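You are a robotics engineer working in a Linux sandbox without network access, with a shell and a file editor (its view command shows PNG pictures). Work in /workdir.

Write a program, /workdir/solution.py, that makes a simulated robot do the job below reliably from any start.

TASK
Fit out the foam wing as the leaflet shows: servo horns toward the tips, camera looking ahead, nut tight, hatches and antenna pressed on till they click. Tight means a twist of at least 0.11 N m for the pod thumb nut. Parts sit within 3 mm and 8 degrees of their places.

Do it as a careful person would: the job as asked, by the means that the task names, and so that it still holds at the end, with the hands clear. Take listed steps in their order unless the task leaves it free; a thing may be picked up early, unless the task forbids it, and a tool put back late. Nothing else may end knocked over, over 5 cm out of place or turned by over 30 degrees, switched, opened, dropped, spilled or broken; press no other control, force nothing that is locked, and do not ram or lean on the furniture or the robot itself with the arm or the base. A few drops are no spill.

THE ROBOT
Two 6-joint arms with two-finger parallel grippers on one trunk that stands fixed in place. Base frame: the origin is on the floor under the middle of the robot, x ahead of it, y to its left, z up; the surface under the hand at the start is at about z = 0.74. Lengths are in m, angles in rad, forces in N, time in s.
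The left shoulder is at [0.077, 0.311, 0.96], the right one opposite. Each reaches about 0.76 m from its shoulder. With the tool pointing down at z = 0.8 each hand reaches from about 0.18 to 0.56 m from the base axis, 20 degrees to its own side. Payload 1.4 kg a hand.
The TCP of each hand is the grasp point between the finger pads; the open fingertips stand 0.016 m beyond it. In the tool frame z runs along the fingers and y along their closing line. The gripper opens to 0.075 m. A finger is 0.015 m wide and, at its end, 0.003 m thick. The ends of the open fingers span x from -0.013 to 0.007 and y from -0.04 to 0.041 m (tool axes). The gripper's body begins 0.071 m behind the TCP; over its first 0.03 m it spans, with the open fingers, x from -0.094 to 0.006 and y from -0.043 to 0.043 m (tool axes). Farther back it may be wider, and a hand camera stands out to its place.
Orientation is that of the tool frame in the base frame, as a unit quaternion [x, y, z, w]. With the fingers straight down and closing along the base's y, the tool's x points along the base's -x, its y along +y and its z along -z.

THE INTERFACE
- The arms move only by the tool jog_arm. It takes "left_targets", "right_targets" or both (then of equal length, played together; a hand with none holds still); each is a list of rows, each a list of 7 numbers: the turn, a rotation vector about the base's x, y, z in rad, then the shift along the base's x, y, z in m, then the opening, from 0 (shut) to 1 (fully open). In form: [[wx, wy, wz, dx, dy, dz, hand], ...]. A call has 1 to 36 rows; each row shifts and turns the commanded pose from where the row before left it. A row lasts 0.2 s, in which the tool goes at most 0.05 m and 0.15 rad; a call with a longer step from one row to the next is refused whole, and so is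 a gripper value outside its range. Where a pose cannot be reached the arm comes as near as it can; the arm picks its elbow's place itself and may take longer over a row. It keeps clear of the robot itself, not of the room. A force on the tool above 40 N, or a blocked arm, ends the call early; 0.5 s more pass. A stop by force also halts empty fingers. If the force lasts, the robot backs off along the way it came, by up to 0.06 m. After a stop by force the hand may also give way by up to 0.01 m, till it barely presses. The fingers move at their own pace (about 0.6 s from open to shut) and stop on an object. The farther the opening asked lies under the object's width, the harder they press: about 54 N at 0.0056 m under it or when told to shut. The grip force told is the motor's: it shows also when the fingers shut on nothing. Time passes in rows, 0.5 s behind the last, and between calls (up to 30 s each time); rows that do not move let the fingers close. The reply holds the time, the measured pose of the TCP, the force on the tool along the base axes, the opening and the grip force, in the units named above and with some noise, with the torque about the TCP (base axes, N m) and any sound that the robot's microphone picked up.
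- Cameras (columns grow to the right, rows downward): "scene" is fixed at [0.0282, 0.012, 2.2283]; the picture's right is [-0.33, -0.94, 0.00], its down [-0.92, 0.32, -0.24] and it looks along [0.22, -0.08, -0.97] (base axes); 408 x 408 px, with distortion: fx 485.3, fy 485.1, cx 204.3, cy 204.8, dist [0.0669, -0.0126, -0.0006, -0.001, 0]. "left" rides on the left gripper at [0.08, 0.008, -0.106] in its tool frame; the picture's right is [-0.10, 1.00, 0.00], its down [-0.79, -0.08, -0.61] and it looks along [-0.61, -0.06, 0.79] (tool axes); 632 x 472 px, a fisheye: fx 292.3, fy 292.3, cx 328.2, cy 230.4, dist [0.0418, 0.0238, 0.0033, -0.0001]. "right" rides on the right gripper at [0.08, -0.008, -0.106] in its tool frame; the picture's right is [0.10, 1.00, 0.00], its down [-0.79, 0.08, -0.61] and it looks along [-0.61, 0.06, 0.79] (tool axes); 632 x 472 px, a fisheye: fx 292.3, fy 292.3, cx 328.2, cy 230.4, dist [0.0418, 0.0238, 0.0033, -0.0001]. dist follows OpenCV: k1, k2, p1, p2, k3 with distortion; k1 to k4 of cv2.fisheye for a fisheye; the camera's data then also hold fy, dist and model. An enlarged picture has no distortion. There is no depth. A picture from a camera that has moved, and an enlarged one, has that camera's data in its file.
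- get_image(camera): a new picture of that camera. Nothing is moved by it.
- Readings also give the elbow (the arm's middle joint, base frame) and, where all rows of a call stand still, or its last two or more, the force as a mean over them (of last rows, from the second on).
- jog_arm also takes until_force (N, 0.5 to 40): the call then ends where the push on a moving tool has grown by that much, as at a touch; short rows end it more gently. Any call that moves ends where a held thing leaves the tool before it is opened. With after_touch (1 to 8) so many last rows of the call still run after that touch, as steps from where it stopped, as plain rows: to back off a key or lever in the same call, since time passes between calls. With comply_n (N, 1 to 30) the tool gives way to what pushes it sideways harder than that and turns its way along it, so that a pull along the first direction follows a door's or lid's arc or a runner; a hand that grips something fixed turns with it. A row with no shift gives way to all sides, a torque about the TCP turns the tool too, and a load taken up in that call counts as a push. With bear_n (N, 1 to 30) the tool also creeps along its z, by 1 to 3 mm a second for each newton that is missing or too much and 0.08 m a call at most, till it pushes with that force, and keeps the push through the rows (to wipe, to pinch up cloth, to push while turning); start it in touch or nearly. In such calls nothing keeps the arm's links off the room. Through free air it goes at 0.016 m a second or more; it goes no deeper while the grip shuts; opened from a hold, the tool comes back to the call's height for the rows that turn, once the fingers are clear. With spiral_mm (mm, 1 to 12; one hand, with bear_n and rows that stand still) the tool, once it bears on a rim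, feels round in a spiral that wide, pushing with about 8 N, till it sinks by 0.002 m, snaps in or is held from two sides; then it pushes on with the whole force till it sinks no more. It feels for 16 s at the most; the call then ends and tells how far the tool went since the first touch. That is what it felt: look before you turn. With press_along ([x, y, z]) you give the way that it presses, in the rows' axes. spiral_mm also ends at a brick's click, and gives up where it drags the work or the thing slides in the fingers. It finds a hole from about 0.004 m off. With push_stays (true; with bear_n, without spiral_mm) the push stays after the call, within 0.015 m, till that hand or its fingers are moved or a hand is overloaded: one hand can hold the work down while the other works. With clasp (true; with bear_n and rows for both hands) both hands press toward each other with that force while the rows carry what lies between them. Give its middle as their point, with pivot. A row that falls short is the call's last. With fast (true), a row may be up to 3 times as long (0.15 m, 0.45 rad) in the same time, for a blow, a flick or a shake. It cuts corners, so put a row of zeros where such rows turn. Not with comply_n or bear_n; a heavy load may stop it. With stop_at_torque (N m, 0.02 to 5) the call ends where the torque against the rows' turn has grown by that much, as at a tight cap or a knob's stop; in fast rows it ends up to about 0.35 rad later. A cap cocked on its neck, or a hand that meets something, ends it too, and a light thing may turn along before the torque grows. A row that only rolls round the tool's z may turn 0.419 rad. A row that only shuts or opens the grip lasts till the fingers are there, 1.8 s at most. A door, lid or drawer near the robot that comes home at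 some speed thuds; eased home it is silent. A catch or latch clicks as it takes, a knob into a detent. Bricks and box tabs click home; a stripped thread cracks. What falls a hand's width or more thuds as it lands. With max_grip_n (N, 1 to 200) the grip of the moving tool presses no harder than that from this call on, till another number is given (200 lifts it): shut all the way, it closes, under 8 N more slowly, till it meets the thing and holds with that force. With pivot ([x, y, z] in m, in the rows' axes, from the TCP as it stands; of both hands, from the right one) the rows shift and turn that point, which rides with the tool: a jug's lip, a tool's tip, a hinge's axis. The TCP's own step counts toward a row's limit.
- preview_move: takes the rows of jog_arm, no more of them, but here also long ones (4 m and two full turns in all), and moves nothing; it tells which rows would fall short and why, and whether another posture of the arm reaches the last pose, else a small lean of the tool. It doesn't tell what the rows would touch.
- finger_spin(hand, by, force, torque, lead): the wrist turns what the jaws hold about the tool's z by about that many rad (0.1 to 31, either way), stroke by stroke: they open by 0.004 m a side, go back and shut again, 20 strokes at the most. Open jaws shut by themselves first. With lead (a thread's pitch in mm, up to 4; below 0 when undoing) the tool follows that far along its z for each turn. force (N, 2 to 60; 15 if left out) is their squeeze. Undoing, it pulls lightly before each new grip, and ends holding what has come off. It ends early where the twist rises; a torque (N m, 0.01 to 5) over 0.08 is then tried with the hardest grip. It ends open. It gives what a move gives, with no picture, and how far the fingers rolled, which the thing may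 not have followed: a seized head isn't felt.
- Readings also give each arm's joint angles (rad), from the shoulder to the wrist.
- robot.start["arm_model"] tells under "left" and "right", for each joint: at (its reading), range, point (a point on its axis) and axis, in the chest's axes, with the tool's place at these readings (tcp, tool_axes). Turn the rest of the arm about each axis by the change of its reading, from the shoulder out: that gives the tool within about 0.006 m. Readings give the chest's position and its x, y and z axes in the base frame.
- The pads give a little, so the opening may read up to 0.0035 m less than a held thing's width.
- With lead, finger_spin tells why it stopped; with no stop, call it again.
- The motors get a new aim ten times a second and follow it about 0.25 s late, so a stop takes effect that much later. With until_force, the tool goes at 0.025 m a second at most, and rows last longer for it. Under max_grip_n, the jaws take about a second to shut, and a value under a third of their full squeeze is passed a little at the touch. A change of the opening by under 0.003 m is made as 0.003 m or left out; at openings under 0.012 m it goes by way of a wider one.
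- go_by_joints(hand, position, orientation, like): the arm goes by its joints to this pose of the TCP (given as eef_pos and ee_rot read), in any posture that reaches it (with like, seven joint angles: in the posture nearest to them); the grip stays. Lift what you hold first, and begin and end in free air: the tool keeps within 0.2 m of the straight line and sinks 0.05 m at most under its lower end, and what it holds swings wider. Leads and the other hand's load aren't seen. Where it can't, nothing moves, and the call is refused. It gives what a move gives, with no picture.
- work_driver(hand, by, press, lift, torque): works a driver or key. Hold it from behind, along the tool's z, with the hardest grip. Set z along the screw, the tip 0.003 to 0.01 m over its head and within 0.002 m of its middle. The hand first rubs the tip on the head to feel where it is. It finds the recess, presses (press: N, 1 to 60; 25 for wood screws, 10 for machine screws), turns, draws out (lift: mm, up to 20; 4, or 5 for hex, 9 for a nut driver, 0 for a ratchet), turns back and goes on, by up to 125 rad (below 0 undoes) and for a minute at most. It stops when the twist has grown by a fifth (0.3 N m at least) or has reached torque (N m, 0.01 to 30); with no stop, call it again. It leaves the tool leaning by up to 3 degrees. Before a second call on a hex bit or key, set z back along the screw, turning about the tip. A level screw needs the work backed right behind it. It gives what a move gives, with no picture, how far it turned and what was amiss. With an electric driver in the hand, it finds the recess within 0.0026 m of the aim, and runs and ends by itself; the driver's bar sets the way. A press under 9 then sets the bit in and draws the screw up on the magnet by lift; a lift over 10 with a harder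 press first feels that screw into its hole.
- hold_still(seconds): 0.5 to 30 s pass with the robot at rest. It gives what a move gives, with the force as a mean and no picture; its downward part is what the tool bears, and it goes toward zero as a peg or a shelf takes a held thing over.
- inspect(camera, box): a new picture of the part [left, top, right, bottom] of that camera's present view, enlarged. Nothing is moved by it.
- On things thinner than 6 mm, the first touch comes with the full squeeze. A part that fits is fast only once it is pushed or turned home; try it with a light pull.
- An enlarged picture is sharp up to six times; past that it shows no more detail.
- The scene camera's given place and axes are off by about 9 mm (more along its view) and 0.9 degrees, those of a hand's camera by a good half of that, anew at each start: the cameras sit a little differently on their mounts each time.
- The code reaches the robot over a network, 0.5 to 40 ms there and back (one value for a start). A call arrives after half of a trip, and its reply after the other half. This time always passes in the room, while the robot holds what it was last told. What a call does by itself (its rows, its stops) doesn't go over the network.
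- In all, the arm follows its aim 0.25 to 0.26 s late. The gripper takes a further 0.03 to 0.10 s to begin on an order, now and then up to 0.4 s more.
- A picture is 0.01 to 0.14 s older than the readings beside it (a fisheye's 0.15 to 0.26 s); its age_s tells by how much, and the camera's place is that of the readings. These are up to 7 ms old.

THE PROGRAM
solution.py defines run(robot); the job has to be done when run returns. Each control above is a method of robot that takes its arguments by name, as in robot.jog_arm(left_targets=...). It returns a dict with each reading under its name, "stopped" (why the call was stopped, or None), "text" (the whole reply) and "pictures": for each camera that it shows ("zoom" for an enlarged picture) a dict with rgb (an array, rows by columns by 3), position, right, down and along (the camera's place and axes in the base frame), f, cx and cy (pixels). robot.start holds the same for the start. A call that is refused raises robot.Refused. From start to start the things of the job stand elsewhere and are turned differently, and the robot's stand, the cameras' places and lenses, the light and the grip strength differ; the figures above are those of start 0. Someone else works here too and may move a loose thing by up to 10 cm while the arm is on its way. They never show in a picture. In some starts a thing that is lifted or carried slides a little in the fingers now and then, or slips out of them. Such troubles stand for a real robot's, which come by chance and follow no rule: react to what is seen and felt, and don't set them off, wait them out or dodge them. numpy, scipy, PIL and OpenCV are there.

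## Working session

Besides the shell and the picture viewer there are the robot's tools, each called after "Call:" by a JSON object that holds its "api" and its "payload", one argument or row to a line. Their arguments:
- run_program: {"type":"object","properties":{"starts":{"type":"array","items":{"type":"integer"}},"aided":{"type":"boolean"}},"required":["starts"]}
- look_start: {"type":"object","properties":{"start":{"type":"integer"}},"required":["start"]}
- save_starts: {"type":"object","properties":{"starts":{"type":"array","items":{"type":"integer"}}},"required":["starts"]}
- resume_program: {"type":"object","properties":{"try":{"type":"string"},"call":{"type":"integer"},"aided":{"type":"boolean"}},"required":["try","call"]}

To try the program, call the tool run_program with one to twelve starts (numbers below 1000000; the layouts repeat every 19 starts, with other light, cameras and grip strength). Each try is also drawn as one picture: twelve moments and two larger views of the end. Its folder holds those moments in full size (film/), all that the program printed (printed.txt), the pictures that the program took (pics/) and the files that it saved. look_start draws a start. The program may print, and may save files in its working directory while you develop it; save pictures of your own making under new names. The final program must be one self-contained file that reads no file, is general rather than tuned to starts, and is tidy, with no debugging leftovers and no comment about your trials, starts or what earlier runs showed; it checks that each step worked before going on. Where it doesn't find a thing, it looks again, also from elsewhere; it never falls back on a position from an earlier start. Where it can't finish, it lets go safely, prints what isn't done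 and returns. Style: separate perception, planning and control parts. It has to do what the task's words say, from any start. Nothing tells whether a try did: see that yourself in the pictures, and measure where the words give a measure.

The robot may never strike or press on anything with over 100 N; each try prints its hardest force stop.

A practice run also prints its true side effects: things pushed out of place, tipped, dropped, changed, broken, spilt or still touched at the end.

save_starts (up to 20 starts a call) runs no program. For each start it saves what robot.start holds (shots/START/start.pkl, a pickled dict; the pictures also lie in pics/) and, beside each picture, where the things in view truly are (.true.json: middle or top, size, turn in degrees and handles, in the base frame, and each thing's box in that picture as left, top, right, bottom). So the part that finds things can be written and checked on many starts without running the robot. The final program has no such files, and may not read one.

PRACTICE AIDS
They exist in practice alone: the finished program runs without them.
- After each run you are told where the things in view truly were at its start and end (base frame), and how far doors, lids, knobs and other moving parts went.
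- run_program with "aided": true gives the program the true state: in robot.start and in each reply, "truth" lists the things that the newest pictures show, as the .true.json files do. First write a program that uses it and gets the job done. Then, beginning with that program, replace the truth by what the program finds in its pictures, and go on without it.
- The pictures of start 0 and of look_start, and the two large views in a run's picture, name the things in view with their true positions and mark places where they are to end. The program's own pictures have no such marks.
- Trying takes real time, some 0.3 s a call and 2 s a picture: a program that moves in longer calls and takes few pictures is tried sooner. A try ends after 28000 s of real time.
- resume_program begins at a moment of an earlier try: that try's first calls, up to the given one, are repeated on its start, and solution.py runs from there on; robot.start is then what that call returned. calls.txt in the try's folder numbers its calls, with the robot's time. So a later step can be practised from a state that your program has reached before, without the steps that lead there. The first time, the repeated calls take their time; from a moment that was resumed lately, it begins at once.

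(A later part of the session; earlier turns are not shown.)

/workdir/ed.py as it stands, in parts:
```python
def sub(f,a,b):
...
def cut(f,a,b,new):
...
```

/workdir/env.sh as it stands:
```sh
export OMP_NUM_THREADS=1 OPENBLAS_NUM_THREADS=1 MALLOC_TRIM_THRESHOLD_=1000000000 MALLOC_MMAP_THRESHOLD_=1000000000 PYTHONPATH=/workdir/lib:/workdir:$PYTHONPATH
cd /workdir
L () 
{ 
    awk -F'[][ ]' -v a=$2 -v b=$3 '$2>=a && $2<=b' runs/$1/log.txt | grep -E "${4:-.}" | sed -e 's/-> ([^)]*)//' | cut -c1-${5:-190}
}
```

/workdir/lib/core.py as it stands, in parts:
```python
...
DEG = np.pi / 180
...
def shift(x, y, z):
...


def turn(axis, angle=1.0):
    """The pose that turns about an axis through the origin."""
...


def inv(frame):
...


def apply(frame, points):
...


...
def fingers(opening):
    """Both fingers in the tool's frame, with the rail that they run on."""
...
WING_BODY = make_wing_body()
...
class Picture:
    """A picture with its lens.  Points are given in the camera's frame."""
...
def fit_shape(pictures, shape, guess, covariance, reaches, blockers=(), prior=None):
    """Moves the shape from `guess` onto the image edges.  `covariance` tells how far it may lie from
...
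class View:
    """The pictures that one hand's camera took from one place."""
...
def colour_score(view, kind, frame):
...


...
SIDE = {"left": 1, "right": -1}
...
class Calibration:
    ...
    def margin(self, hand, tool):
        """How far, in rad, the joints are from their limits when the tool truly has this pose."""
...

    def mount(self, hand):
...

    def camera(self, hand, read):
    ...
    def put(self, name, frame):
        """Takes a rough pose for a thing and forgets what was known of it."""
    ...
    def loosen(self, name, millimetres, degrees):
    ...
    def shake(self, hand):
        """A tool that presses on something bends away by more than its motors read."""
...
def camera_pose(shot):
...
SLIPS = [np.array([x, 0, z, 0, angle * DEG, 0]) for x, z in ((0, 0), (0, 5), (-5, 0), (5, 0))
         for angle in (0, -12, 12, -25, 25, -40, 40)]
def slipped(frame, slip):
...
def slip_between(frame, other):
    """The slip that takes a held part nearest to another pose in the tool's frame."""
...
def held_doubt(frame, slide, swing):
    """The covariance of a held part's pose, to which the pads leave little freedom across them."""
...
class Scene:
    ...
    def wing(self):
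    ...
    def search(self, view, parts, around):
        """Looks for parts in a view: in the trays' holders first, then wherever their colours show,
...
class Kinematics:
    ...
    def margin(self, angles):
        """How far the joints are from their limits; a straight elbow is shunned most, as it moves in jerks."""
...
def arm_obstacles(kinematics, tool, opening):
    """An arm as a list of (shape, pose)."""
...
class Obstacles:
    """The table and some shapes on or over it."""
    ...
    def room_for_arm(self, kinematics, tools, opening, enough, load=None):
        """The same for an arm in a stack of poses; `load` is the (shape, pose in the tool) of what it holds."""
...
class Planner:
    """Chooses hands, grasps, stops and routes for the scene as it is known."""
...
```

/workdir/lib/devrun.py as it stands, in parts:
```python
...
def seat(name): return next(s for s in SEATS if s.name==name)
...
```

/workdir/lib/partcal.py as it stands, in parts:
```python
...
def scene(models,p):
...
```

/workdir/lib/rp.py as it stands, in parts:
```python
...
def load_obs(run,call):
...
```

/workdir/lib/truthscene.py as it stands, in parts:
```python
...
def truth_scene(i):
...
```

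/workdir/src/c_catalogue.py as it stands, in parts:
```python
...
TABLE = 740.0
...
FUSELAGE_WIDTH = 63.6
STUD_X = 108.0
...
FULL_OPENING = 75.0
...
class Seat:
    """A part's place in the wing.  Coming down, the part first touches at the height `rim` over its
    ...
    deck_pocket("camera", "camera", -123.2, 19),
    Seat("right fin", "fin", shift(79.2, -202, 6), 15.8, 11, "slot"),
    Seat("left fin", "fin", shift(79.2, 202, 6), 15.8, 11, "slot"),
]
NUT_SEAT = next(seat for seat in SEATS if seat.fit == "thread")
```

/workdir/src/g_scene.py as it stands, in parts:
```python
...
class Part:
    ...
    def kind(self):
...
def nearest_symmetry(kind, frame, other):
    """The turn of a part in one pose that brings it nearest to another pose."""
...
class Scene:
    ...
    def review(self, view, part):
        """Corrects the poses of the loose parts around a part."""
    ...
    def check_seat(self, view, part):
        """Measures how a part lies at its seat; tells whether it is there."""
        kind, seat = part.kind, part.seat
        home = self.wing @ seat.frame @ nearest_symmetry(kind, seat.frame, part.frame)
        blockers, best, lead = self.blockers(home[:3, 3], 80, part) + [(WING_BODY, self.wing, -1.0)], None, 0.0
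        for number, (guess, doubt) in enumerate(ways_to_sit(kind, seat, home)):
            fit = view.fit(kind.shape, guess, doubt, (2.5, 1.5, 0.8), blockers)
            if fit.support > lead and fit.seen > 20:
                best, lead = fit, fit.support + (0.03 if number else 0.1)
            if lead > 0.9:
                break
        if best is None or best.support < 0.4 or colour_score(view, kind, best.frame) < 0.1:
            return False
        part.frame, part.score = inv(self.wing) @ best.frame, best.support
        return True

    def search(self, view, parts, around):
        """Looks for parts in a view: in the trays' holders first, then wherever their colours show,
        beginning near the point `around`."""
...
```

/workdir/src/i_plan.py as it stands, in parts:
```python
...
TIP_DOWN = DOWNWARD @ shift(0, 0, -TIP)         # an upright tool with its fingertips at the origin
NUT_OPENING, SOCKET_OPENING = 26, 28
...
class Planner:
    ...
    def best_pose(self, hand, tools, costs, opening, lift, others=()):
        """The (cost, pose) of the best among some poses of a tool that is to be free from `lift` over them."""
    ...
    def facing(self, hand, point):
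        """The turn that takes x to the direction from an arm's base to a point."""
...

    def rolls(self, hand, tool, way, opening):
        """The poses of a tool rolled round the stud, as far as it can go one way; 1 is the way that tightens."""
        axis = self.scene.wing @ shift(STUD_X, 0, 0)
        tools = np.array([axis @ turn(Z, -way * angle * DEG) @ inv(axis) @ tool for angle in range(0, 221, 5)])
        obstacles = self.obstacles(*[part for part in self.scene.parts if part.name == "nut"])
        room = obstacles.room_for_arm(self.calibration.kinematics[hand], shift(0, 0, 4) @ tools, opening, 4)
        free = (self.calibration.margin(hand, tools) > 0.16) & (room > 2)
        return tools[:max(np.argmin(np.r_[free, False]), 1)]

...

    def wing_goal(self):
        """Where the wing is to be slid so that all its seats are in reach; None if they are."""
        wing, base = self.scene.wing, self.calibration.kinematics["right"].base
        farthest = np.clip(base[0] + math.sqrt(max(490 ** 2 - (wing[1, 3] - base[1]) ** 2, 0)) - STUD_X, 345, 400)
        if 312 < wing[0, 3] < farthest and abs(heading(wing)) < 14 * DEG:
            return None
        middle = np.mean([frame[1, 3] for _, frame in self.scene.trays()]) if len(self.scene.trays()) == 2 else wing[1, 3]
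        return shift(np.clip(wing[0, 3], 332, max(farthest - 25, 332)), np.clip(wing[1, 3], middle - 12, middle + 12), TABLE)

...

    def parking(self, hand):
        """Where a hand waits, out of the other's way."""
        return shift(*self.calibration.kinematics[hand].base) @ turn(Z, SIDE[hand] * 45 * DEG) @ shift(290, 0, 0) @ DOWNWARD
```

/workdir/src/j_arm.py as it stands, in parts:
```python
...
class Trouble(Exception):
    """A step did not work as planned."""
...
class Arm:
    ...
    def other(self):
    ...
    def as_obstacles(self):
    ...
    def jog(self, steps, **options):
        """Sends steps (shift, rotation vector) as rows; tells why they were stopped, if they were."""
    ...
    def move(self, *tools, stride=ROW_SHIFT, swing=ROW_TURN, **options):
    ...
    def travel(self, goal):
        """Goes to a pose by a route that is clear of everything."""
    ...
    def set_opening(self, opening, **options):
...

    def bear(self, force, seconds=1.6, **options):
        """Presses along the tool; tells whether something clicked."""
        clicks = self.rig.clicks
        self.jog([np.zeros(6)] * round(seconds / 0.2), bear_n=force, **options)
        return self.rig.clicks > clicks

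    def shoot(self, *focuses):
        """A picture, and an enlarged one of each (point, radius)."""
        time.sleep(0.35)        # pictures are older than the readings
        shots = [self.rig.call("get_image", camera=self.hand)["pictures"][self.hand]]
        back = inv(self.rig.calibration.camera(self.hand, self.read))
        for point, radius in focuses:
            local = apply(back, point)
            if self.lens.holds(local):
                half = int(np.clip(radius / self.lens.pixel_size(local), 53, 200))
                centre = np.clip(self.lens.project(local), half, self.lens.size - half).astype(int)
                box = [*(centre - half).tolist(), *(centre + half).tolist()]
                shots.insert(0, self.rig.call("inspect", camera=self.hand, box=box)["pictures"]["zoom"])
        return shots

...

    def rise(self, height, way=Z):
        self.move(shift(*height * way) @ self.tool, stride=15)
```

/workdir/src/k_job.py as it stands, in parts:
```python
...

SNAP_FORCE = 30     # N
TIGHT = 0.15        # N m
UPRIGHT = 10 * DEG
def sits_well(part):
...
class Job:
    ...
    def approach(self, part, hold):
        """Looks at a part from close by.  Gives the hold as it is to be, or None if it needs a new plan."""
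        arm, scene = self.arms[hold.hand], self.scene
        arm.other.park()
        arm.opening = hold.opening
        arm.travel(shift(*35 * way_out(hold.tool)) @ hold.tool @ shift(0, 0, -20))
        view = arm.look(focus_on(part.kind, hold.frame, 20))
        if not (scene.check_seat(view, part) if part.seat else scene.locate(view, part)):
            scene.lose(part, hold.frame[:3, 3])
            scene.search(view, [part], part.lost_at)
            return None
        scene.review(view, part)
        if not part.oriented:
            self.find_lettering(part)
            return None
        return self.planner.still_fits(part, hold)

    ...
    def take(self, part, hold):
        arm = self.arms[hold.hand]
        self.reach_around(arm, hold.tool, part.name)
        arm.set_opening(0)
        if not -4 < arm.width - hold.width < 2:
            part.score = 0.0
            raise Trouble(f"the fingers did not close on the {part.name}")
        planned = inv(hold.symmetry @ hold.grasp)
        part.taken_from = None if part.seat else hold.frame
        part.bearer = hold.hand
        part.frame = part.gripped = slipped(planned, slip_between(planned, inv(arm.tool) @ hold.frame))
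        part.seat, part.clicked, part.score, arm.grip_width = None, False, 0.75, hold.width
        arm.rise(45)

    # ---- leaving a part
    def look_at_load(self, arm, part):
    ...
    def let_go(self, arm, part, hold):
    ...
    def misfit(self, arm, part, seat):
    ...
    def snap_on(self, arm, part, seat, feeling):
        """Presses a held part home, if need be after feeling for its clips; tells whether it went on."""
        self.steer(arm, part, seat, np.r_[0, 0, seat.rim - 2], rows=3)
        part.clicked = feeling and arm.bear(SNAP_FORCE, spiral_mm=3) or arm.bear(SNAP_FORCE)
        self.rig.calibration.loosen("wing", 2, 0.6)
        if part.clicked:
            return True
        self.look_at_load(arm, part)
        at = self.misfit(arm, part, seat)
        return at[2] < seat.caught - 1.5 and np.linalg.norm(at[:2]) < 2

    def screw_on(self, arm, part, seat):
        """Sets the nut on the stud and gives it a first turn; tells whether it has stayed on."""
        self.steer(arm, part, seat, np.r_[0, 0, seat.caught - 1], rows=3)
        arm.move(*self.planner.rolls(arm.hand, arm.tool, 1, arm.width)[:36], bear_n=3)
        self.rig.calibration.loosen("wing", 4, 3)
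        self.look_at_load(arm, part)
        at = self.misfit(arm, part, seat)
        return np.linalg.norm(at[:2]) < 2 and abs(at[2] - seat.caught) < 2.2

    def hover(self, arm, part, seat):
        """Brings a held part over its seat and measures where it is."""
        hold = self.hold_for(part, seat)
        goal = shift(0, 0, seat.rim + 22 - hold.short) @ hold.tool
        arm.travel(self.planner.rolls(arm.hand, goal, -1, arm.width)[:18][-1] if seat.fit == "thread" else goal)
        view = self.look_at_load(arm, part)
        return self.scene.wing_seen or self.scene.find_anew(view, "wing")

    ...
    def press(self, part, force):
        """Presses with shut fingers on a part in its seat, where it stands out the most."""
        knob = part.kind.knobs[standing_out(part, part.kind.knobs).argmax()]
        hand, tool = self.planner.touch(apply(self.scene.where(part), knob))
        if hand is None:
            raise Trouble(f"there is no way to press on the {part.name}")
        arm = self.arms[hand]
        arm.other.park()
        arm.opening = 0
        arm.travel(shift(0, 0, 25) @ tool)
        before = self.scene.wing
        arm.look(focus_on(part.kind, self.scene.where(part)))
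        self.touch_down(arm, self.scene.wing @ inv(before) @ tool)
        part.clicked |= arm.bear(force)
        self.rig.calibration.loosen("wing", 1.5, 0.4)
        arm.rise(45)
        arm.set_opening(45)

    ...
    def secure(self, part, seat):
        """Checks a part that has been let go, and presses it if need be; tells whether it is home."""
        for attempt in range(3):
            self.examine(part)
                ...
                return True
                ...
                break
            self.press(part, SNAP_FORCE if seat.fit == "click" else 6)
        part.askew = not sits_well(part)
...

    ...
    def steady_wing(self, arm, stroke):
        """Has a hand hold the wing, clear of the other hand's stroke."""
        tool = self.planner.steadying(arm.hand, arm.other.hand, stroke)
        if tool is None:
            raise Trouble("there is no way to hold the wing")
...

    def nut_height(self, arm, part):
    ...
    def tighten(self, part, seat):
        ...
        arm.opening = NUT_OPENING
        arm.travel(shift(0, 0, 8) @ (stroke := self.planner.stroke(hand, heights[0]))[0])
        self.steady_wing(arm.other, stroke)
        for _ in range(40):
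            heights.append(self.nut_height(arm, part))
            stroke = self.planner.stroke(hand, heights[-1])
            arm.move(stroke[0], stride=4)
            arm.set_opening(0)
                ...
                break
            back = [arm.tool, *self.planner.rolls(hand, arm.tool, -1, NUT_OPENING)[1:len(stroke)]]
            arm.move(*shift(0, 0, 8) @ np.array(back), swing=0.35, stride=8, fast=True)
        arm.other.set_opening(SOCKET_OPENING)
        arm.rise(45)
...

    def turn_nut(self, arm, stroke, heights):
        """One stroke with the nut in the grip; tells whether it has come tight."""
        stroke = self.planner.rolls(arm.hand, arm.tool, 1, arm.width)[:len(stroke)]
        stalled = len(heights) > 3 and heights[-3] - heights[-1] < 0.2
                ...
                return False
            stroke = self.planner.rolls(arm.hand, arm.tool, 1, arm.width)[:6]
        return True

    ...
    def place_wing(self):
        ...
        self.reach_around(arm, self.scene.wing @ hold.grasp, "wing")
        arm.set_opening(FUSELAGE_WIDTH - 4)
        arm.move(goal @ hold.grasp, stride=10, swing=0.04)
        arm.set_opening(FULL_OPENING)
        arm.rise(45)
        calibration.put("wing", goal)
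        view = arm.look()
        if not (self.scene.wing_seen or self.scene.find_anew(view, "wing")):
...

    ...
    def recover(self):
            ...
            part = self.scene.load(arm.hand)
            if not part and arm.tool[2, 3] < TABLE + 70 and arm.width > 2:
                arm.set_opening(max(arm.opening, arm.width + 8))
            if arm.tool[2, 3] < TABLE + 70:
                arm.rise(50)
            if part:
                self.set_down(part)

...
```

```bash
cd /workdir; source env.sh; cat > e1.py <<'E'
from ed import *
cut('i_plan.py','    def rolls(','    def wing_goal(','''    def rolls(self, hand, tool, way, opening, others):
        """The poses of a tool rolled round the stud, as far as it can go one way; 1 is the way that tightens."""
        axis, kinematics = self.scene.wing @ shift(STUD_X, 0, 0), self.calibration.kinematics[hand]
        tools = np.array([axis @ turn(Z, -way * angle * DEG) @ inv(axis) @ tool for angle in range(0, 221, 5)])
        obstacles = self.obstacles(*[part for part in self.scene.parts if part.name == "nut"])
        room = obstacles.room_for_arm(kinematics, shift(0, 0, 4) @ tools, opening, 4)
        distance = Obstacles(others).room_for_arm(kinematics, shift(0, 0, 15) @ tools, opening, 12)
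        free = (self.calibration.margin(hand, tools) > 0.16) & (room > 2) & (distance >= min(distance[0] - 1, 10))
        return tools[:max(np.argmin(np.r_[free, False]), 1)]

    def stroke(self, hand, height, others=()):
        """The poses through which a hand turns the nut, which stands at a height over its seat, in one go."""
        point = apply(self.scene.wing @ NUT_SEAT.frame, (0, 0, max(height, 0.8) + 4.5))
        tools = [shift(*point) @ self.facing(hand, point) @ turn(Y, -lean * DEG) @ TIP_DOWN for lean in (15, 24, 33)]
        strokes = [np.array([*self.rolls(hand, tool, -1, 20, others)[:0:-1], *self.rolls(hand, tool, 1, 20, others)]) for tool in tools]
        return max(strokes, key=lambda stroke: min(len(stroke), 30))

    def steadying(self, hand, others):
        """A pose in which a hand holds the wing by a fin's socket, as clear of some shapes as can be; or None."""
        ways = list(itertools.product((54, 79, 104), range(-45, 46, 15), (0, np.pi)))
        tools = [self.scene.wing @ shift(x, SIDE[hand] * 202, 16) @ turn(Y, lean * DEG) @ turn(Z, flip) @ TIP_DOWN for x, lean, flip in ways]
        costs = np.array([(lean / 45) ** 2 + abs(x - 79) / 50 for x, lean, _ in ways])
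        cost, tool = self.best_pose(hand, np.array(tools), costs, SOCKET_OPENING, 2, others)
        return tool if cost < np.inf else None

''')
cut('j_arm.py','    def bear(','    def shoot(','''    def press_down(self, force):
        """Presses straight down until the force is reached; tells whether something clicked."""
        clicks = self.rig.clicks
        self.jog([np.r_[0, 0, -5, 0, 0, 0]] * math.ceil(force * 0.6 + 2), until_force=force)
        self.rig.calibration.shake(self.hand)
        return self.rig.clicks > clicks

    def feel_in(self, force):
        """Feels a held part onto its post and presses it; tells whether something clicked."""
        clicks = self.rig.clicks
        self.jog([np.zeros(6)] * 8, bear_n=force, spiral_mm=3)
        self.press_down(2)
        return self.rig.clicks > clicks

    def rolls(self, way, tool=None):
        return self.rig.planner.rolls(self.hand, self.tool if tool is None else tool, way, self.width, self.other.as_obstacles())

''')
cut('j_arm.py','    def rise(',None,'''    def rise(self, height, way=Z):
        goal = shift(*height * way) @ self.tool
        for _ in range(3):
            self.move(goal, stride=15)
            if (goal - self.tool)[:3, 3] @ way < 12:
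                break
''')
sub('k_job.py','SNAP_FORCE = 30     # N','SNAP_FORCES = (27, 31, 34)      # N')
sub('k_job.py','TIGHT = 0.15        # N m','TIGHT = 0.15                    # N m')
sub('k_job.py','part.clicked = feeling and arm.bear(SNAP_FORCE, spiral_mm=3) or arm.bear(SNAP_FORCE)','part.clicked = feeling and arm.feel_in(SNAP_FORCES[0]) or arm.press_down(SNAP_FORCES[0])')
sub('k_job.py','part.clicked |= arm.bear(force)','part.clicked |= arm.press_down(force)')
sub('k_job.py','self.press(part, SNAP_FORCE if seat.fit == "click" else 6)','self.press(part, SNAP_FORCES[attempt + 1] if seat.fit == "click" else 5)')
sub('k_job.py','arm.move(*self.planner.rolls(arm.hand, arm.tool, 1, arm.width)[:36], bear_n=3)','arm.move(*arm.rolls(1)[:36], bear_n=3)')
sub('k_job.py','arm.travel(self.planner.rolls(arm.hand, goal, -1, arm.width)[:18][-1] if','arm.travel(arm.rolls(-1, goal)[:18][-1] if')
sub('k_job.py','''        tool = self.planner.steadying(arm.hand, arm.other.hand, stroke)
''','''        kinematics = self.rig.calibration.kinematics[arm.other.hand]
        middle = stroke[len(stroke) // 4:len(stroke) - len(stroke) // 4:4]
        tool = self.planner.steadying(arm.hand, sum((arm_obstacles(kinematics, other, NUT_OPENING) for other in middle), []))
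''')
sub('k_job.py','''        arm.travel(shift(0, 0, 8) @ (stroke := self.planner.stroke(hand, heights[0]))[0])
        self.steady_wing(arm.other, stroke)
        for _ in range(40):
            heights.append(self.nut_height(arm, part))
            stroke = self.planner.stroke(hand, heights[-1])
''','''        stroke = self.planner.stroke(hand, heights[0])
        arm.travel(shift(0, 0, 20) @ stroke[len(stroke) // 2])
        self.steady_wing(arm.other, stroke)
        arm.move(*shift(0, 0, 10) @ self.planner.stroke(hand, heights[0], arm.other.as_obstacles())[:len(stroke) // 2][::-1])
        for _ in range(40):
            heights.append(self.nut_height(arm, part))
            stroke = self.planner.stroke(hand, heights[-1], arm.other.as_obstacles())
''')
sub('k_job.py','''            back = [arm.tool, *self.planner.rolls(hand, arm.tool, -1, NUT_OPENING)[1:len(stroke)]]
            arm.move(*shift(0, 0, 8) @ np.array(back), swing=0.35, stride=8, fast=True)
''','''            arm.move(*shift(0, 0, 8) @ arm.rolls(-1)[:len(stroke)], swing=0.35, stride=8, fast=True)
''')
sub('k_job.py','stroke = self.planner.rolls(arm.hand, arm.tool, 1, arm.width)[:len(stroke)]','stroke = arm.rolls(1)[:len(stroke)]')
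sub('k_job.py','stroke = self.planner.rolls(arm.hand, arm.tool, 1, arm.width)[:6]','stroke = arm.rolls(1)[:6]')
sub('k_job.py','''        arm.set_opening(FUSELAGE_WIDTH - 4)
        arm.move(goal @ hold.grasp, stride=10, swing=0.04)
        arm.set_opening(FULL_OPENING)
        arm.rise(45)
        calibration.put("wing", goal)
''','''        arm.set_opening(0)
        held = inv(arm.tool) @ self.scene.wing
        arm.move(goal @ inv(held), stride=10, swing=0.04)
        calibration.put("wing", arm.tool @ held)
        arm.set_opening(FULL_OPENING)
        arm.rise(45)
''')
sub('k_job.py','''            if not part and arm.tool[2, 3] < TABLE + 70 and arm.width > 2:
                arm.set_opening(max(arm.opening, arm.width + 8))
            if arm.tool[2, 3] < TABLE + 70:
                arm.rise(50)
''','''            if not part and arm.opening < arm.width - 1.5:
                arm.set_opening(arm.width + 8)
            if self.planner.hemmed_in(arm.hand, arm.tool, arm.width):
                arm.rise(50)
''')
sub('i_plan.py','''    def parking(self, hand):''','''    def hemmed_in(self, hand, tool, opening):
        part = self.scene.load(hand)
        load = part and (part.kind.shape, part.frame)
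        return self.obstacles().room_for_arm(self.calibration.kinematics[hand], tool, opening, 12, load) < 12

    def parking(self, hand):''')
# a part in a seat: grip a fin upright, and see that the wing stays behind
sub('k_job.py','''        part.seat, part.clicked, part.score, arm.grip_width = None, False, 0.75, hold.width
        arm.rise(45)
''','''        seat, part.seat, part.clicked, part.score, arm.grip_width = part.seat, None, False, 0.75, hold.width
        if seat:
            self.draw_out(arm, part, seat, hold)
        arm.rise(45)

    def draw_out(self, arm, part, seat, hold):
        """Lifts a part out of its seat, or leaves it there if the wing comes along."""
        tool, calibration = arm.tool, self.rig.calibration
        before = calibration.state.copy(), calibration.covariance.copy()
        arm.rise(seat.rim + 14)
        self.look_at_load(arm, part)
        if not self.scene.wing_seen or self.misfit(arm, part, seat)[2] < seat.rim:
            calibration.state, calibration.covariance = before
            calibration.loosen("wing", 6, 3)
            arm.move(shift(0, 0, 2) @ tool, stride=5)
            self.let_go(arm, part, hold)
            part.bearer, part.frame, part.seat = "wing", seat.frame @ nearest_symmetry(part.kind, seat.frame, part.frame), seat
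            raise Trouble(f"the {part.name} sticks in the wing")
''')
sub('g_scene.py','''        part.frame, part.score = inv(self.wing) @ best.frame, best.support
        return True
''','''        part.frame, part.score = inv(self.wing) @ best.frame, best.support
        if kind.thin:       # it leans in its slot, and rights itself in a grip
            part.frame = shift(0, -misfit(kind, seat, part.frame)[1] * (kind.shape.high[0] > 10), 0) @ upright_in(seat, kind, part.frame)
        return True
''') if 0 else None
sub('k_job.py','''        scene.review(view, part)
        if not part.oriented:''','''        if part.seat and part.name == "fin" and sits_well(part):
            part.frame = shift(0, 0, misfit(part.kind, part.seat, part.frame)[2]) @ part.seat.frame      # a grip rights it
        scene.review(view, part)
        if not part.oriented:''')
sub('k_job.py','''        arm.opening = hold.opening
        arm.travel(shift(*35''','''        arm.opening = hold.opening + 6 * (part.name == "fin" and part.seat is not None)
        arm.travel(shift(*35''')
sub('c_catalogue.py','''    Seat("right fin", "fin", shift(79.2, -202, 6), 15.8, 11, "slot"),
    Seat("left fin", "fin", shift(79.2, 202, 6), 15.8, 11, "slot"),''','''    Seat("right fin", "fin", shift(79.2, -202, 3.3), 18.5, 13.5, "slot"),
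    Seat("left fin", "fin", shift(79.2, 202, 3.3), 18.5, 13.5, "slot"),''')
E
python3 e1.py && python3 build.py; cat >> t9.py <<'E'
E
cat > t9.py <<'E'
from rp import *
import truthscene
print([n for n in dir(truthscene) if not n.startswith('_') and n not in dir(core)])
E
python3 t9.py; cat t7.py
```

```text
['NAMES', 'bundle', 'draw', 'extras', 'frame_of', 'groups', 'json', 'least_squares', 'load_survey', 'mont', 'os', 'pickle', 'plane_view', 'rounded', 'survey_log', 'sys', 'truth', 'truth_scene']
from truthscene import *
import time
def tl(h): return '%.0f'%(np.arccos(min(-h.tool[2,2],1))/DEG)
only=sys.argv[1].split(',')
for i in map(int,sys.argv[2:]):
    S=truth_scene(i); P=Planner(S); out=[]; t0=time.time()
    g=P.wing_goal()
    if g is not None: S.calibration.put("wing",g)
    for seat in SEATS:
        parts=[p for p in S.parts if p.name==seat.kind and not p.seat and p.bearer]
        if not parts: out.append(seat.name[:8]+' absent'); continue
        part=parts[0]
        if seat.kind in only:
            f=S.where(part); msg=seat.name[:9]+str(f[:3,3].round())+':'
            for leg in range(4):
                c,part=min(((P.plan(p,seat),p) for p in parts),key=lambda e:e[0].cost); parts=[part]
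                if not c.take: msg+='NONE'; break
                msg+=f"{c.take.hand[0].upper()}{tl(c.take)}/{tl(c.leave)}"+f'({c.cost:.1f})'
                if c.seat is seat: break
                msg+='}' if c.seat else '>'; S.lay(part,c.leave.frame); part.seat=c.seat
            out.append(msg)
        part.bearer,part.frame,part.seat='wing',seat.frame,seat
    print(i,'%.0fs'%(time.time()-t0),' '.join(out),flush=True)
```

```bash
cd /workdir; source env.sh; cat > t9.py <<'E'
from truthscene import *
for i in range(19):
    S=truth_scene(i); P=Planner(S); g=P.wing_goal()
    if g is not None: S.calibration.put("wing",g)
    for seat in SEATS[:11]:
        p=next((p for p in S.parts if p.name==seat.kind and not p.seat),None); p.bearer,p.frame,p.seat='wing',seat.frame,seat
    out=[]
    for hand,other in (('right','left'),('left','right')):
        st=P.stroke(hand,4); K=S.calibration.kinematics
        mid=st[len(st)//4:len(st)-len(st)//4:4]
        t=P.steadying(other,sum((arm_obstacles(K[hand],o,26) for o in mid),[]))
        out.append(f"{hand} {len(st)} -> "+('NONE' if t is None else '%d (x %.0f tilt %.0f)'%(len(P.stroke(hand,4,arm_obstacles(K[other],t,12))),(inv(S.wing)@t@shift(0,0,16))[0,3],np.arccos(min(1,-t[2,2]))/DEG)))
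    print(i,S.wing[:2,3].round(),*out)
E
python3 t9.py
```

```text
0 [ 391. -112.] right 43 -> 38 (x 104 tilt 15) left 13 -> 13 (x 104 tilt 0)
1 [381. -70.] right 43 -> 40 (x 104 tilt 0) left 23 -> 23 (x 104 tilt 0)
2 [ 375. -173.] right 43 -> 37 (x 104 tilt 15) left 1 -> 1 (x 104 tilt 0)
3 [ 375. -125.] right 43 -> 38 (x 104 tilt 15) left 15 -> 15 (x 104 tilt 0)
4 [361. -80.] right 43 -> 40 (x 104 tilt 0) left 25 -> 25 (x 104 tilt 0)
5 [ 375. -121.] right 43 -> 38 (x 104 tilt 15) left 15 -> 15 (x 104 tilt 0)
6 [332. -18.] right 43 -> 42 (x 104 tilt 0) left 43 -> 42 (x 104 tilt 0)
7 [344. -67.] right 43 -> 40 (x 104 tilt 0) left 31 -> 31 (x 104 tilt 0)
8 [336. -30.] right 43 -> 41 (x 104 tilt 0) left 43 -> 43 (x 104 tilt 0)
9 [ 375. -122.] right 43 -> 38 (x 104 tilt 15) left 15 -> 15 (x 104 tilt 0)
10 [ 323. -132.] right 43 -> 39 (x 104 tilt 0) left 23 -> 23 (x 104 tilt 0)
11 [332.  36.] right 40 -> 40 (x 104 tilt 0) left 43 -> 40 (x 104 tilt 15)
12 [360. -71.] right 43 -> 40 (x 104 tilt 0) left 27 -> 27 (x 104 tilt 0)
13 [342. -71.] right 43 -> 41 (x 104 tilt 0) left 29 -> 29 (x 104 tilt 0)
14 [ 332. -125.] right 43 -> 39 (x 104 tilt 0) left 23 -> 23 (x 104 tilt 15)
15 [332.  18.] right 43 -> 42 (x 104 tilt 0) left 43 -> 42 (x 104 tilt 0)
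16 [ 348. -110.] right 43 -> 39 (x 104 tilt 0) left 23 -> 23 (x 104 tilt 0)
17 [ 353. -169.] right 43 -> 37 (x 104 tilt 15) left 7 -> 7 (x 104 tilt 0)
18 [336.  31.] right 43 -> 43 (x 104 tilt 0) left 43 -> 41 (x 104 tilt 0)
```

```bash
cd /workdir; source env.sh; python3 - <<'E'
import re,glob
n=0
for f in sorted(glob.glob('runs/0[12][0-9]_start*/log.txt')):
    if f[5:8]<'019': continue
    cur=''
    for l in open(f):
        if '=====' in l and 'over' not in l: cur=l.split('===== ')[1].split(' real')[0]
        m=re.search(r'load (\S+) \(([^)]*)\)',l)
        if not m: continue
        n+=1; v=[float(x) for x in m[2].replace('|','').split()]
        if max(map(abs,v[3:]))>3.5 or max(map(abs,v[:3]))>4:
            print(f[5:8]+'_'+f.split('start')[1].split('/')[0],l.split()[0][1:],cur[:12],m[1],m[2],re.sub(r' z \[.*','',l[m.end():].strip())[:100])
print(n)
E
sed -n '/^def colour_score/,/^def /p' src/e_search.py | head -40; sed -n '/^class Fit/,/^def fit_shape/p;/^def fit_shape/,/^class\|^def [a-eg-z]/p' src/d_fit.py | head -90
```

```text
019_0 137 autopilot 0.79 -1.4 -0.0 4.3 | -0.0 21.9 0.0 rel (-4.2 -0.5 33.5 | -0.5 21.4 -0.9) TRUE (46.0 -1.2 64.0) yaw -1 tilt 1
019_1 81 radio receiv 0.72 1.0 -0.4 -2.2 | 0.0 -39.6 -0.1 rel (-0.6 -9.6 11.2 | -39.7 0.5 -0.9) TRUE (-8.0 0.2 29.0) yaw -1 tilt 0
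019_1 86 radio receiv 0.86 0.4 0.4 2.7 | 0.0 40.0 0.1 
019_4 274 radio receiv 0.86 0.7 -0.0 1.9 | 0.0 4.6 -0.0 
019_4 334 radio receiv 0.71 8.8 0.2 -0.8 | -0.0 -56.4 0.2 rel (6.3 -5.1 55.3 | 57.0 0.6 -0.2) TRUE (-1.0 -14.2 68.0) yaw 0 tilt 0
019_7 50 right servo 0.49 0.1 -0.1 2.5 | 0.3 38.3 -0.3 rel (7.8 -11.8 12.3 | -32.7 -0.6 0.8) TRUE (70.9 -121.2 28.0) yaw 0 tilt 14
019_9 310 satellite re 0.70 -3.1 -0.1 11.8 | 0.1 60.5 0.1 rel (1.5 15.6 1.4 | 60.9 0.1 0.0) TRUE (-11.0 73.0 25.0) yaw 0 tilt 0
019_9 315 satellite re 0.83 11.7 -0.0 -2.7 | -0.1 -60.5 -0.1 
021_1 30 tail hatch 0.60 -5.4 0.4 -3.9 | 0.3 10.5 0.3 rel (2.9 0.8 20.8 | -0.5 9.7 -0.1) TRUE (58.0 -2.0 55.0) yaw 0 tilt 1
021_13 113 antenna 0.68 -0.7 -0.0 -0.2 | -0.1 3.9 0.2 rel (12.6 10.5 -1.8 | -1.2 1.4 0.6) not in truth
021_13 116 antenna 0.52 -9.7 0.1 3.1 | -0.3 50.5 0.6 rel (14.7 12.1 -3.5 | -32.4 31.1 1.8) not in truth
021_13 154 antenna 0.49 -1.1 -0.0 -2.4 | 0.5 7.5 -0.8 rel (16.3 -23.0 4.9 | -0.6 -1.9 -0.1) not in truth
021_13 189 antenna 0.41 -1.7 0.1 -2.0 | -0.2 4.4 0.5 rel (15.9 -21.9 -3.0 | -1.5 -4.2 -0.4) not in truth
021_13 194 antenna 0.58 -1.3 0.3 0.8 | 0.1 9.1 -0.2 
021_13 222 antenna 0.42 -1.8 0.0 -2.1 | 0.3 8.1 -0.4 rel (2.7 -3.9 -2.6 | 3.7 2.5 -0.5) not in truth
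021_13 225 antenna 0.48 -7.5 -0.2 3.5 | -0.1 30.4 0.6 rel (8.3 -9.9 7.8 | 24.9 13.4 -0.2) not in truth
021_13 229 antenna 0.64 1.8 0.1 -1.8 | -0.1 -7.1 -0.4 
023_0 138  0.55 -6.0 -1.9 -0.4 | -0.1 1.3 0.1 rel (-0.3 0.7 4.4 | -1.3 -0.2 -1.8) not in truth
023_0 168  0.57 -2.4 0.1 8.1 | 0.3 -6.0 0.2 rel (1.7 2.2 0.6 | 2.3 -4.2 3.0) not in truth
027_1 102 antenna 0.74 -0.6 -0.0 2.3 | -0.1 6.2 -0.1 
027_13 81 thumb nut 0.52 1.1 -0.0 -0.1 | -0.0 -4.5 0.0 rel (0.4 -1.5 6.2 | -0.9 -3.5 -6.9) not in truth
027_9 103 antenna 0.76 0.7 -0.1 -0.7 | -1.5 4.6 1.5 
543
def colour_score(view, kind, frame):
    return Patch(view, kind, apply(frame, kind.spot), 0).scores(frame).max()


def poses_near(view, kind, point, floor, down, slack):
class Fit:
    frame: np.ndarray
    information: np.ndarray     # inverse covariance of a small step in the shape's own axes, from the edges alone
    support: float = 0.0        # share of the visible outline that lies on a fitting image edge
    seen: float = 0.0           # length of the visible outline
    edges: Edges = None


def fit_shape(pictures, shape, guess, covariance, reaches, blockers=(), prior=None):
def fit_shape(pictures, shape, guess, covariance, reaches, blockers=(), prior=None):
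    """Moves the shape from `guess` onto the image edges.  `covariance` tells how far it may lie from
    the prior pose (the guess, if none is given), in the shape's own axes."""
    frame, prior, stiffness = guess, guess if prior is None else prior, np.linalg.inv(covariance)
    fit = Fit(guess, np.zeros((6, 6)))
    for reach in reaches:
        edges = find_edges(pictures, shape, frame, reach, blockers)
        if edges is None:
            return Fit(frame, np.zeros((6, 6)))
        for scale in reach * np.array([0.6, 0.45, 0.3, 0.2, 0.15, 0.1]):
            planes = edges.planes @ frame[:3, :3]
            miss = dot(edges.planes, apply(frame, edges.points)[:, None])
            width = np.hypot(scale, 1.5 * edges.sigma)[:, None]
            likely = edges.merit * np.exp(-0.5 * (miss / width) ** 2)
            likely /= likely.sum(1, keepdims=True) + 0.12
            weight = (likely * (edges.weight / (edges.sigma ** 2 + 0.1 * scale ** 2))[:, None]).ravel()
            rows = np.concatenate([planes, np.cross(edges.points[:, None], planes)], -1).reshape(-1, 6)
            information = 0.3 * (rows.T * weight) @ rows
            pull = 0.3 * (rows.T * weight) @ miss.ravel() + stiffness @ as_step(inv(prior) @ frame)
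            frame = frame @ from_step(-np.linalg.solve(information + stiffness, pull))
        length = shape.length[edges.index] * ~edges.crease
        fit = Fit(frame, information, likely.sum(1) @ length / max(length.sum(), 1e-6), length.sum(), edges)
    return fit
```

```bash
cd /workdir; source env.sh; python3 show2.py 400 019_0:137z 019_1:81z 019_4:334z 019_9:310z 021_1:30z 019_7:50z >/dev/null; sed -n '/^class Patch/,/^def colour_score/p' src/e_search.py; sed -n '/^def find_edges/,/^@dataclass/p' src/d_fit.py; grep -c slip runs/019_start7/log.txt; grep -E "slip|load" runs/019_start7/log.txt | cut -c1-200 | sed -e 's/wing ([^)]*)//' | head -20
```

```text
class Patch:
    """A small picture around a line of sight, in which a part's silhouette is tried in many poses."""

    def __init__(self, view, kind, point, slack):
        self.kind, self.eye = kind, view.camera[:3, 3]
        radius = np.linalg.norm(kind.shape.corners - kind.spot, axis=1).max()
        self.cell = min(kind.shape.extent / 14, 2.5)
        self.half, self.slack = int(1.12 * radius / self.cell) + 3, int(slack / self.cell) + 1
        self.across = unit(np.cross(point - self.eye, view.camera[:3, 1]))
        self.upward = unit(np.cross(point - self.eye, self.across))
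        steps = np.arange(-self.half - self.slack, self.half + self.slack + 1) * self.cell
        self.points = point + steps[:, None, None] * self.upward + steps[:, None] * self.across
        colours, shown = view.colours(self.points, 1.0)
        features = colour_features(colours)
        self.colours = np.array([solid.colour for solid in kind.shape.solids] + [""])
        self.matches = {colour: (colour_match(features, colour) * shown).astype(np.float32) for colour in self.colours[:-1]}
        self.rays = unit(self.points[self.slack:-self.slack, self.slack:-self.slack] - self.eye)

    def scores(self, frame):
        """For each shift of the silhouette, how well the colours in it fit and those around it do not."""
        back = inv(frame)
        rays = self.rays.reshape(-1, 3) @ back[:3, :3].T
        painted = self.colours[self.kind.shape.paint(apply(back, self.eye), rays)].reshape(self.rays.shape[:2])
        inside = (painted != "").astype(np.uint8)
        near = cv2.dilate(inside, None)
        total, weights = 0, 1e-6
        for colour, match in self.matches.items():
            mine = (painted == colour).astype(np.uint8)
            around = cv2.dilate(mine, None, iterations=3) > np.where(inside, cv2.dilate(mine, None), near)
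            if mine.sum() > 2 and around.any():
                weight = math.sqrt(mine.sum())
                total = total + weight * cv2.matchTemplate(match, balanced(mine, around), cv2.TM_CCORR)
                weights += weight
        return total / weights + np.zeros((2 * self.slack + 1,) * 2)

    def best_shift(self, frame):
        """The best score, and the pose slid along the table to where it is reached."""
        scores = self.scores(frame)
        row, column = np.unravel_index(scores.argmax(), scores.shape)
        centre = apply(frame, self.kind.spot)
        ray = centre + self.cell * ((row - self.slack) * self.upward + (column - self.slack) * self.across) - self.eye
        return scores[row, column], shift(*(self.eye + ray * (centre[2] - self.eye[2]) / ray[2] - centre)) @ frame


def colour_score(view, kind, frame):
def find_edges(pictures, shape, frame, reach, blockers=(), choices=3):
    """Searches across the shape's visible edges, each in the sharpest picture that shows it.
    `frame` is the shape's pose in the camera's frame; blockers are (shape, pose, margin)."""
    eye = inv(frame)[:3, 3]
    local, along, normal, shows, crease = shape.contour(eye)
    points = apply(frame, local)
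    sizes = np.array([np.where(picture.holds(points), picture.pixel_size(points), np.inf) for picture in pictures])
    index = np.flatnonzero(shows & np.isfinite(sizes.min(0)))
    probe = local[index] + 0.15 * normal[index] * (shape.owner[shape.edge[index]] >= 0)[:, None]
    hidden = shape.hides(eye, probe)
    hidden &= np.arange(len(shape.solids)) != shape.owner[shape.edge[index]][:, None]
    index = index[~hidden.any(1)]
    for other, other_frame, margin in blockers:
        back = inv(other_frame)
        index = index[~other.hides(back[:3, 3], apply(back, points[index]), margin, 0.5 + 2 * margin).any(1)]
    found = []
    for number, picture in enumerate(pictures):
        mine = index[sizes.argmin(0)[index] == number]
        if not len(mine):
            continue
        pixel = sizes[number, mine]
        stride = np.maximum(pixel * 0.8, reach / 12)
        half = int(np.clip(np.ceil(reach / stride.min()), 3, 12)) + 3
        tangent, across = along[mine] @ frame[:3, :3].T, normal[mine] @ frame[:3, :3].T
        line = points[mine, None] + (np.arange(-half, half + 1) * stride[:, None])[..., None] * across[:, None]
        width = (0.33 * shape.length[mine])[:, None, None] * tangent[:, None]
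        blur = max(0.7, 0.6 * float(np.median(stride / pixel)))
        profile = sum(picture.sample(line + side * width, blur) for side in (-1, 0, 1)) / 3
        slope = np.linalg.norm(profile[:, 2:] - profile[:, :-2], axis=-1)[:, 1:-1]
        features, lean = colour_features(profile), np.zeros(profile.shape[:2])
        colours = shape.colour[shape.edge[mine]]
        for colour in set(colours):
            lean[colours == colour] = colour_lean([f[colours == colour] for f in features], colour)
        fall = lean[:, 1:-5] - lean[:, 5:-1]
        before, strength, after = slope[:, :-2], slope[:, 1:-1], slope[:, 2:]
        merit = strength / (strength + 25) * ((strength >= before) & (strength > after) & (strength > 5))
        merit *= np.where(crease[mine, None], 0.6, np.clip(fall, 0.02, 1))
        best = np.argsort(-merit, 1)[:, :choices]
        peak = 0.5 * (before - after) / np.minimum(before - 2 * strength + after, -1e-6)
        offset = (best + np.clip(np.take_along_axis(peak, best, 1), -0.5, 0.5) - (half - 3)) * stride[:, None]
        planes = unit(np.cross(tangent[:, None], points[mine, None] + offset[..., None] * across[:, None]))
        planes *= np.sign(dot(planes, across[:, None]))[..., None]
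        edge = shape.edge[mine]
        slack = shape.slack[edge] + crease[mine] * (0.1 + 0.4 * shape.radius[edge])
        found.append((mine, local[mine], planes, np.take_along_axis(merit, best, 1),
                      np.hypot(slack, 0.5 * stride), np.minimum(shape.length[mine] / 3, 1), crease[mine]))
    return Edges(*(np.concatenate(column) for column in zip(*found))) if found else None


@dataclass
3
[36 81s] look R  load 0.85 (-1.7 -0.0 -0.2 | 0.1 -0.0 -0.0) rel (2.0 2.3 47.0 | 0.7 0.8 -0.4) TRUE (64.9 -120.1 65.0) yaw 0 tilt 1 z [53, 78]
[39 84s] look R  load 0.81 (-0.1 0.0 0.2 | 0.0 -0.2 -0.0) rel (1.8 2.7 23.2 | 6.4 -0.6 0.0) TRUE (64.9 -120.1 42.0) yaw 0 tilt 7 z [28, 56]
[46 91s] look R  load 0.84 (-0.2 0.0 0.3 | -0.1 -0.0 0.1) rel (2.0 0.5 6.8 | -0.4 0.2 -0.1) TRUE (65.9 -122.1 25.0) yaw 0 tilt 1 z [12, 37]
[50 95s] look R  load 0.49 (0.1 -0.1 2.5 | 0.3 38.3 -0.3) rel (7.8 -11.8 12.3 | -32.7 -0.6 0.8) TRUE (70.9 -121.2 28.0) yaw 0 tilt 14 z [12, 44]
[51 100s] NOTE right servo: the servo slipped out of the fingers
[66 123s] look R  load 0.84 (-0.9 -0.0 0.4 | 0.1 -0.3 -0.4) rel (3.9 5.6 49.4 | 1.0 0.1 0.3) TRUE (71.2 -101.2 26.0) yaw 38 tilt 11 z [11, 42]
[69 125s] look R  load 0.84 (-0.3 0.1 0.2 | -0.1 0.1 0.1) rel (2.3 4.2 19.7 | 6.1 -0.3 0.6) TRUE (73.3 -100.3 26.0) yaw 40 tilt 11 z [10, 41]
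[76 132s] look R  load 0.80 (-0.0 0.0 0.0 | 0.1 0.0 0.1) rel (26.5 13.5 13.5 | 2.1 -2.2 0.2) TRUE (89.0 -112.5 29.0) yaw -1 tilt 4 z [16, 43]
[80 136s] look R  load 0.83 (-0.2 0.0 0.1 | -0.0 0.3 0.1) rel (0.1 1.0 6.4 | 2.6 0.9 3.1) TRUE (63.3 -121.9 25.0) yaw 3 tilt 3 z [12, 38]
[87 143s] look R  load 0.83 (0.1 -0.0 0.0 | 0.0 -0.1 0.1) rel (9.7 2.4 7.1 | -0.1 -0.1 1.0) TRUE (71.5 -121.5 25.0) yaw 1 tilt 1 z [12, 37]
[91 146s] look R  load 0.83 (0.3 0.0 -0.3 | -0.0 -0.4 -0.1) rel (3.8 2.2 16.6 | 5.2 -0.6 0.5) TRUE (65.5 -121.8 35.0) yaw 0 tilt 5 z [21, 49]
[98 153s] look R  load 0.82 (-0.2 -0.0 0.1 | -0.0 0.4 0.1) rel (0.1 0.8 5.9 | -0.2 0.9 -0.5) TRUE (64.7 -121.9 24.0) yaw 0 tilt 0 z [11, 36]
[100 157s] NOTE right servo: the servo slipped out of the fingers
[127 217s] look R  load 0.86 (0.5 0.0 -0.4 | -0.1 1.0 0.2) rel (4.0 3.4 38.5 | 0.1 -0.2 -0.1) TRUE (66.3 -118.8 58.0) yaw 0 tilt 1 z [45, 70]
[130 220s] look R  load 0.85 (0.0 0.0 -0.0 | 0.1 0.0 -0.0) rel (3.9 2.9 19.0 | 6.0 -0.2 -0.1) TRUE (66.4 -120.8 38.0) yaw 0 tilt 5 z [24, 52]
[136 226s] look R  load 0.84 (0.0 -0.0 0.0 | -0.0 -0.2 0.0) rel (0.7 -0.6 3.7 | 0.9 0.1 0.6) TRUE (63.7 -123.0 23.0) yaw 1 tilt 0 z [10, 36]
[140 229s] look R  load 0.85 (0.0 -0.0 -0.0 | 0.0 0.2 -0.0) rel (4.3 4.2 21.4 | 5.3 0.3 1.4) TRUE (66.4 -118.8 41.0) yaw 1 tilt 5 z [27, 54]
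[147 236s] look R  load 0.85 (0.0 0.0 0.0 | -0.0 -0.2 -0.1) rel (-0.4 -0.1 5.2 | 0.2 -0.4 0.3) TRUE (62.8 -121.2 24.0) yaw 0 tilt 1 z [11, 36]
[151 240s] look R  load 0.84 (0.0 -0.0 -0.0 | 0.0 0.2 0.1) rel (2.3 3.2 20.1 | 5.9 0.1 0.5) TRUE (65.7 -119.9 39.0) yaw 0 tilt 5 z [25, 53]
[157 246s] look R  load 0.85 (0.1 -0.0 -0.1 | -0.1 -0.1 0.0) rel (-0.5 -0.4 4.1 | 0.4 -0.5 0.8) TRUE (63.0 -121.3 22.0) yaw 1 tilt 1 z [10, 35]
```

View /workdir/v/a.png

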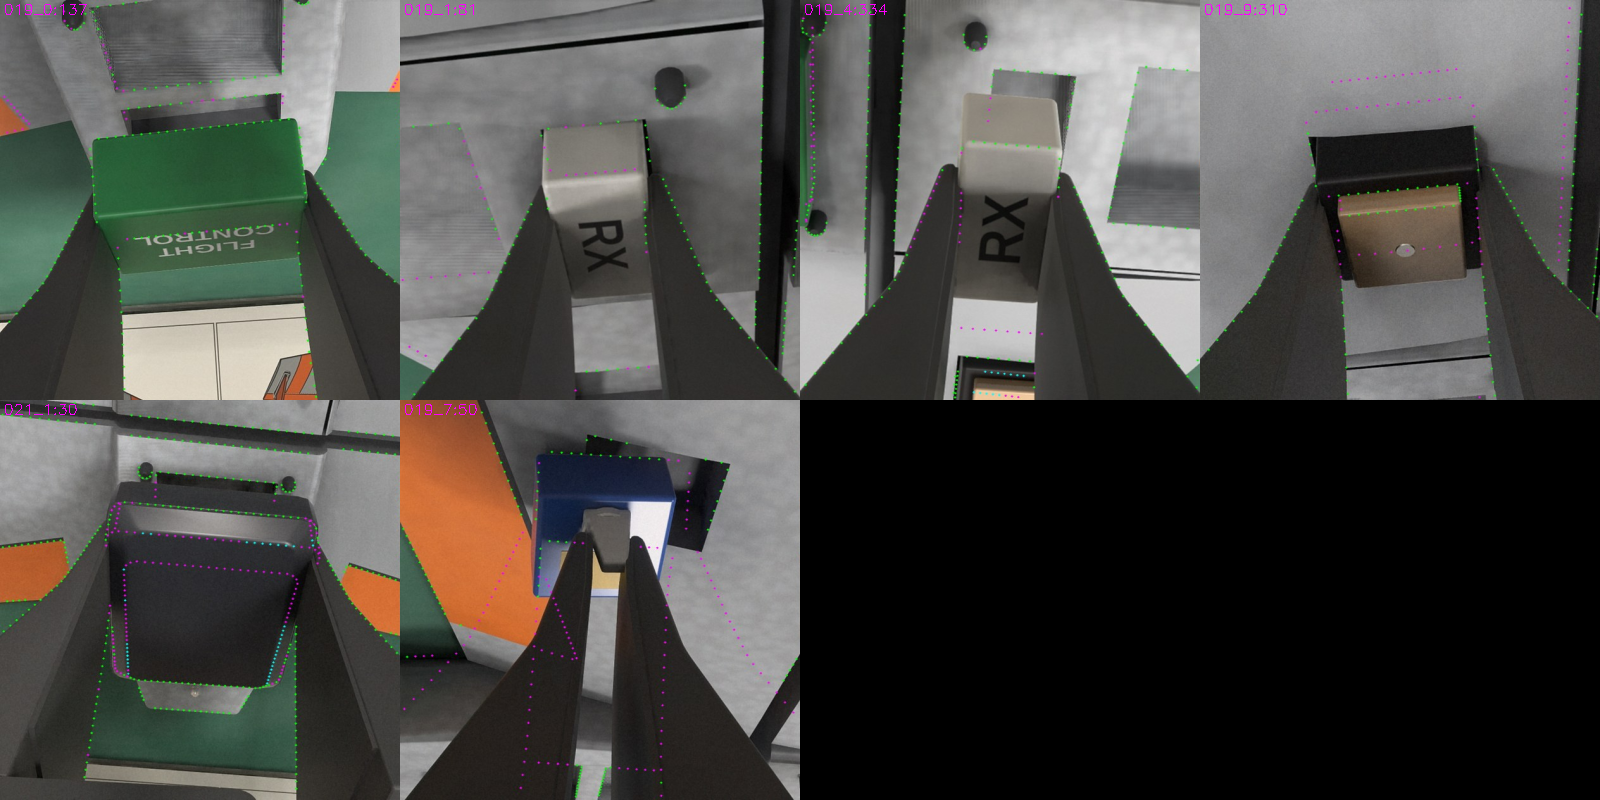

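```bash
cd /workdir; source env.sh; cat > t10.py <<'E'
from rp import *
import re,glob,random,sys
random.seed(1); cases=[]
for f in sorted(glob.glob('runs/0[12][0-9]_start*/log.txt')):
    if f[5:8]<'019': continue
    for l in open(f):
        m=re.search(r'load (\S+) \(([^)]*)\)',l)
        if not m: continue
        v=[float(x) for x in m[2].replace('|','').split()]
        if float(m[1])>0.55 and max(map(abs,v[3:]))<2 and max(map(abs,v[:3]))<2.5: cases.append((f[5:8]+'_'+f.split('start')[1].split('/')[0],int(l.split()[0][1:])))
random.shuffle(cases); bad=[('019_0',137),('019_1',81),('019_4',334),('019_9',310),('021_1',30)]
res=[]; count={}
for run,c in (bad+cases)[int(sys.argv[1])::2]:
    try: scene,hand,shots,opening,others=load_obs(run,c)
    except Exception as e: continue
    part=scene.load(hand)
    if part.kind.thin or (part.name in('nut','antenna') and run<'024'): continue
    if (run,c) not in bad:
        count[part.name]=count.get(part.name,0)+1
        if count[part.name]>4: continue
    C=scene.calibration; read=camera_pose(shots[-1])@inv(scene.nominal_mounts[hand]); cam=C.camera(hand,read); mount=C.mount(hand)
    view=View([Picture(s,scene.balance.get(hand,(1,1,1))) for s in shots],cam,[(fingers(round(opening)),inv(C.mounts[hand]),1)],hand,read)
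    blockers=view.blockers+[(WING_BODY,inv(cam)@scene.wing,-1)]
    def fit_from(base,slip,slide,swing,reaches):
        g=slipped(base,slip); return fit_shape(view.pictures,part.kind.shape,inv(mount)@g,held_doubt(g,slide,swing),reaches,blockers)
    true=mount@fit_from(part.frame,np.zeros(6),1.5,3,(2.5,1.2,0.7)).frame
    for k,off in enumerate([np.zeros(6)]+([] if (run,c) in bad else [np.array([random.uniform(-3,3),0,-random.uniform(2,5),0,random.uniform(-6,6)*DEG,0]),np.array([0,0,-1,0,random.choice((-1,1))*random.uniform(10,30)*DEG,0])])):
        base=slipped(true,off); rows=[]
        for j,f in enumerate([fit_from(base,np.zeros(6),1.5,3,(2.5,1.2,0.7))]+[fit_from(base,s,3,8,(4,2.5,1.2,0.7)) for s in SLIPS]):
            fr=mount@f.frame; s=slip_between(base,fr); e=np.linalg.norm(apply(fr,part.kind.shape.corners)-apply(true,part.kind.shape.corners),axis=1).max()
            if j and any(abs(e-r[5])<0.15 and abs(f.support-r[0])<0.02 for r in rows[1:]): continue
            rows.append((f.support,colour_score(view,part.kind,cam@f.frame),f.seen,np.linalg.norm(s[:3]),abs(s[4])/DEG,e))
        res.append((run,c,part.name,k,part.score,np.array(rows)))
pickle.dump(res,open(f'slip{sys.argv[1]}.pkl','wb')); print(len(res),count)
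E
time (python3 t10.py 0 & python3 t10.py 1; wait)
```

```text
158 {'satellite': 28, 'tail hatch': 23, 'receiver': 7, 'motor driver': 17, 'transmitter': 32, 'servo': 22, 'camera': 13, 'pod': 17, 'autopilot': 6, 'battery': 10, 'nose hatch': 5, 'nut': 10, 'antenna': 7}
153 {'transmitter': 34, 'pod': 23, 'tail hatch': 15, 'camera': 14, 'nut': 11, 'servo': 18, 'satellite': 25, 'antenna': 5, 'motor driver': 21, 'autopilot': 14, 'battery': 9, 'nose hatch': 11, 'receiver': 2}
real	6m29.251s
user	12m41.528s
sys	0m1.585s
```

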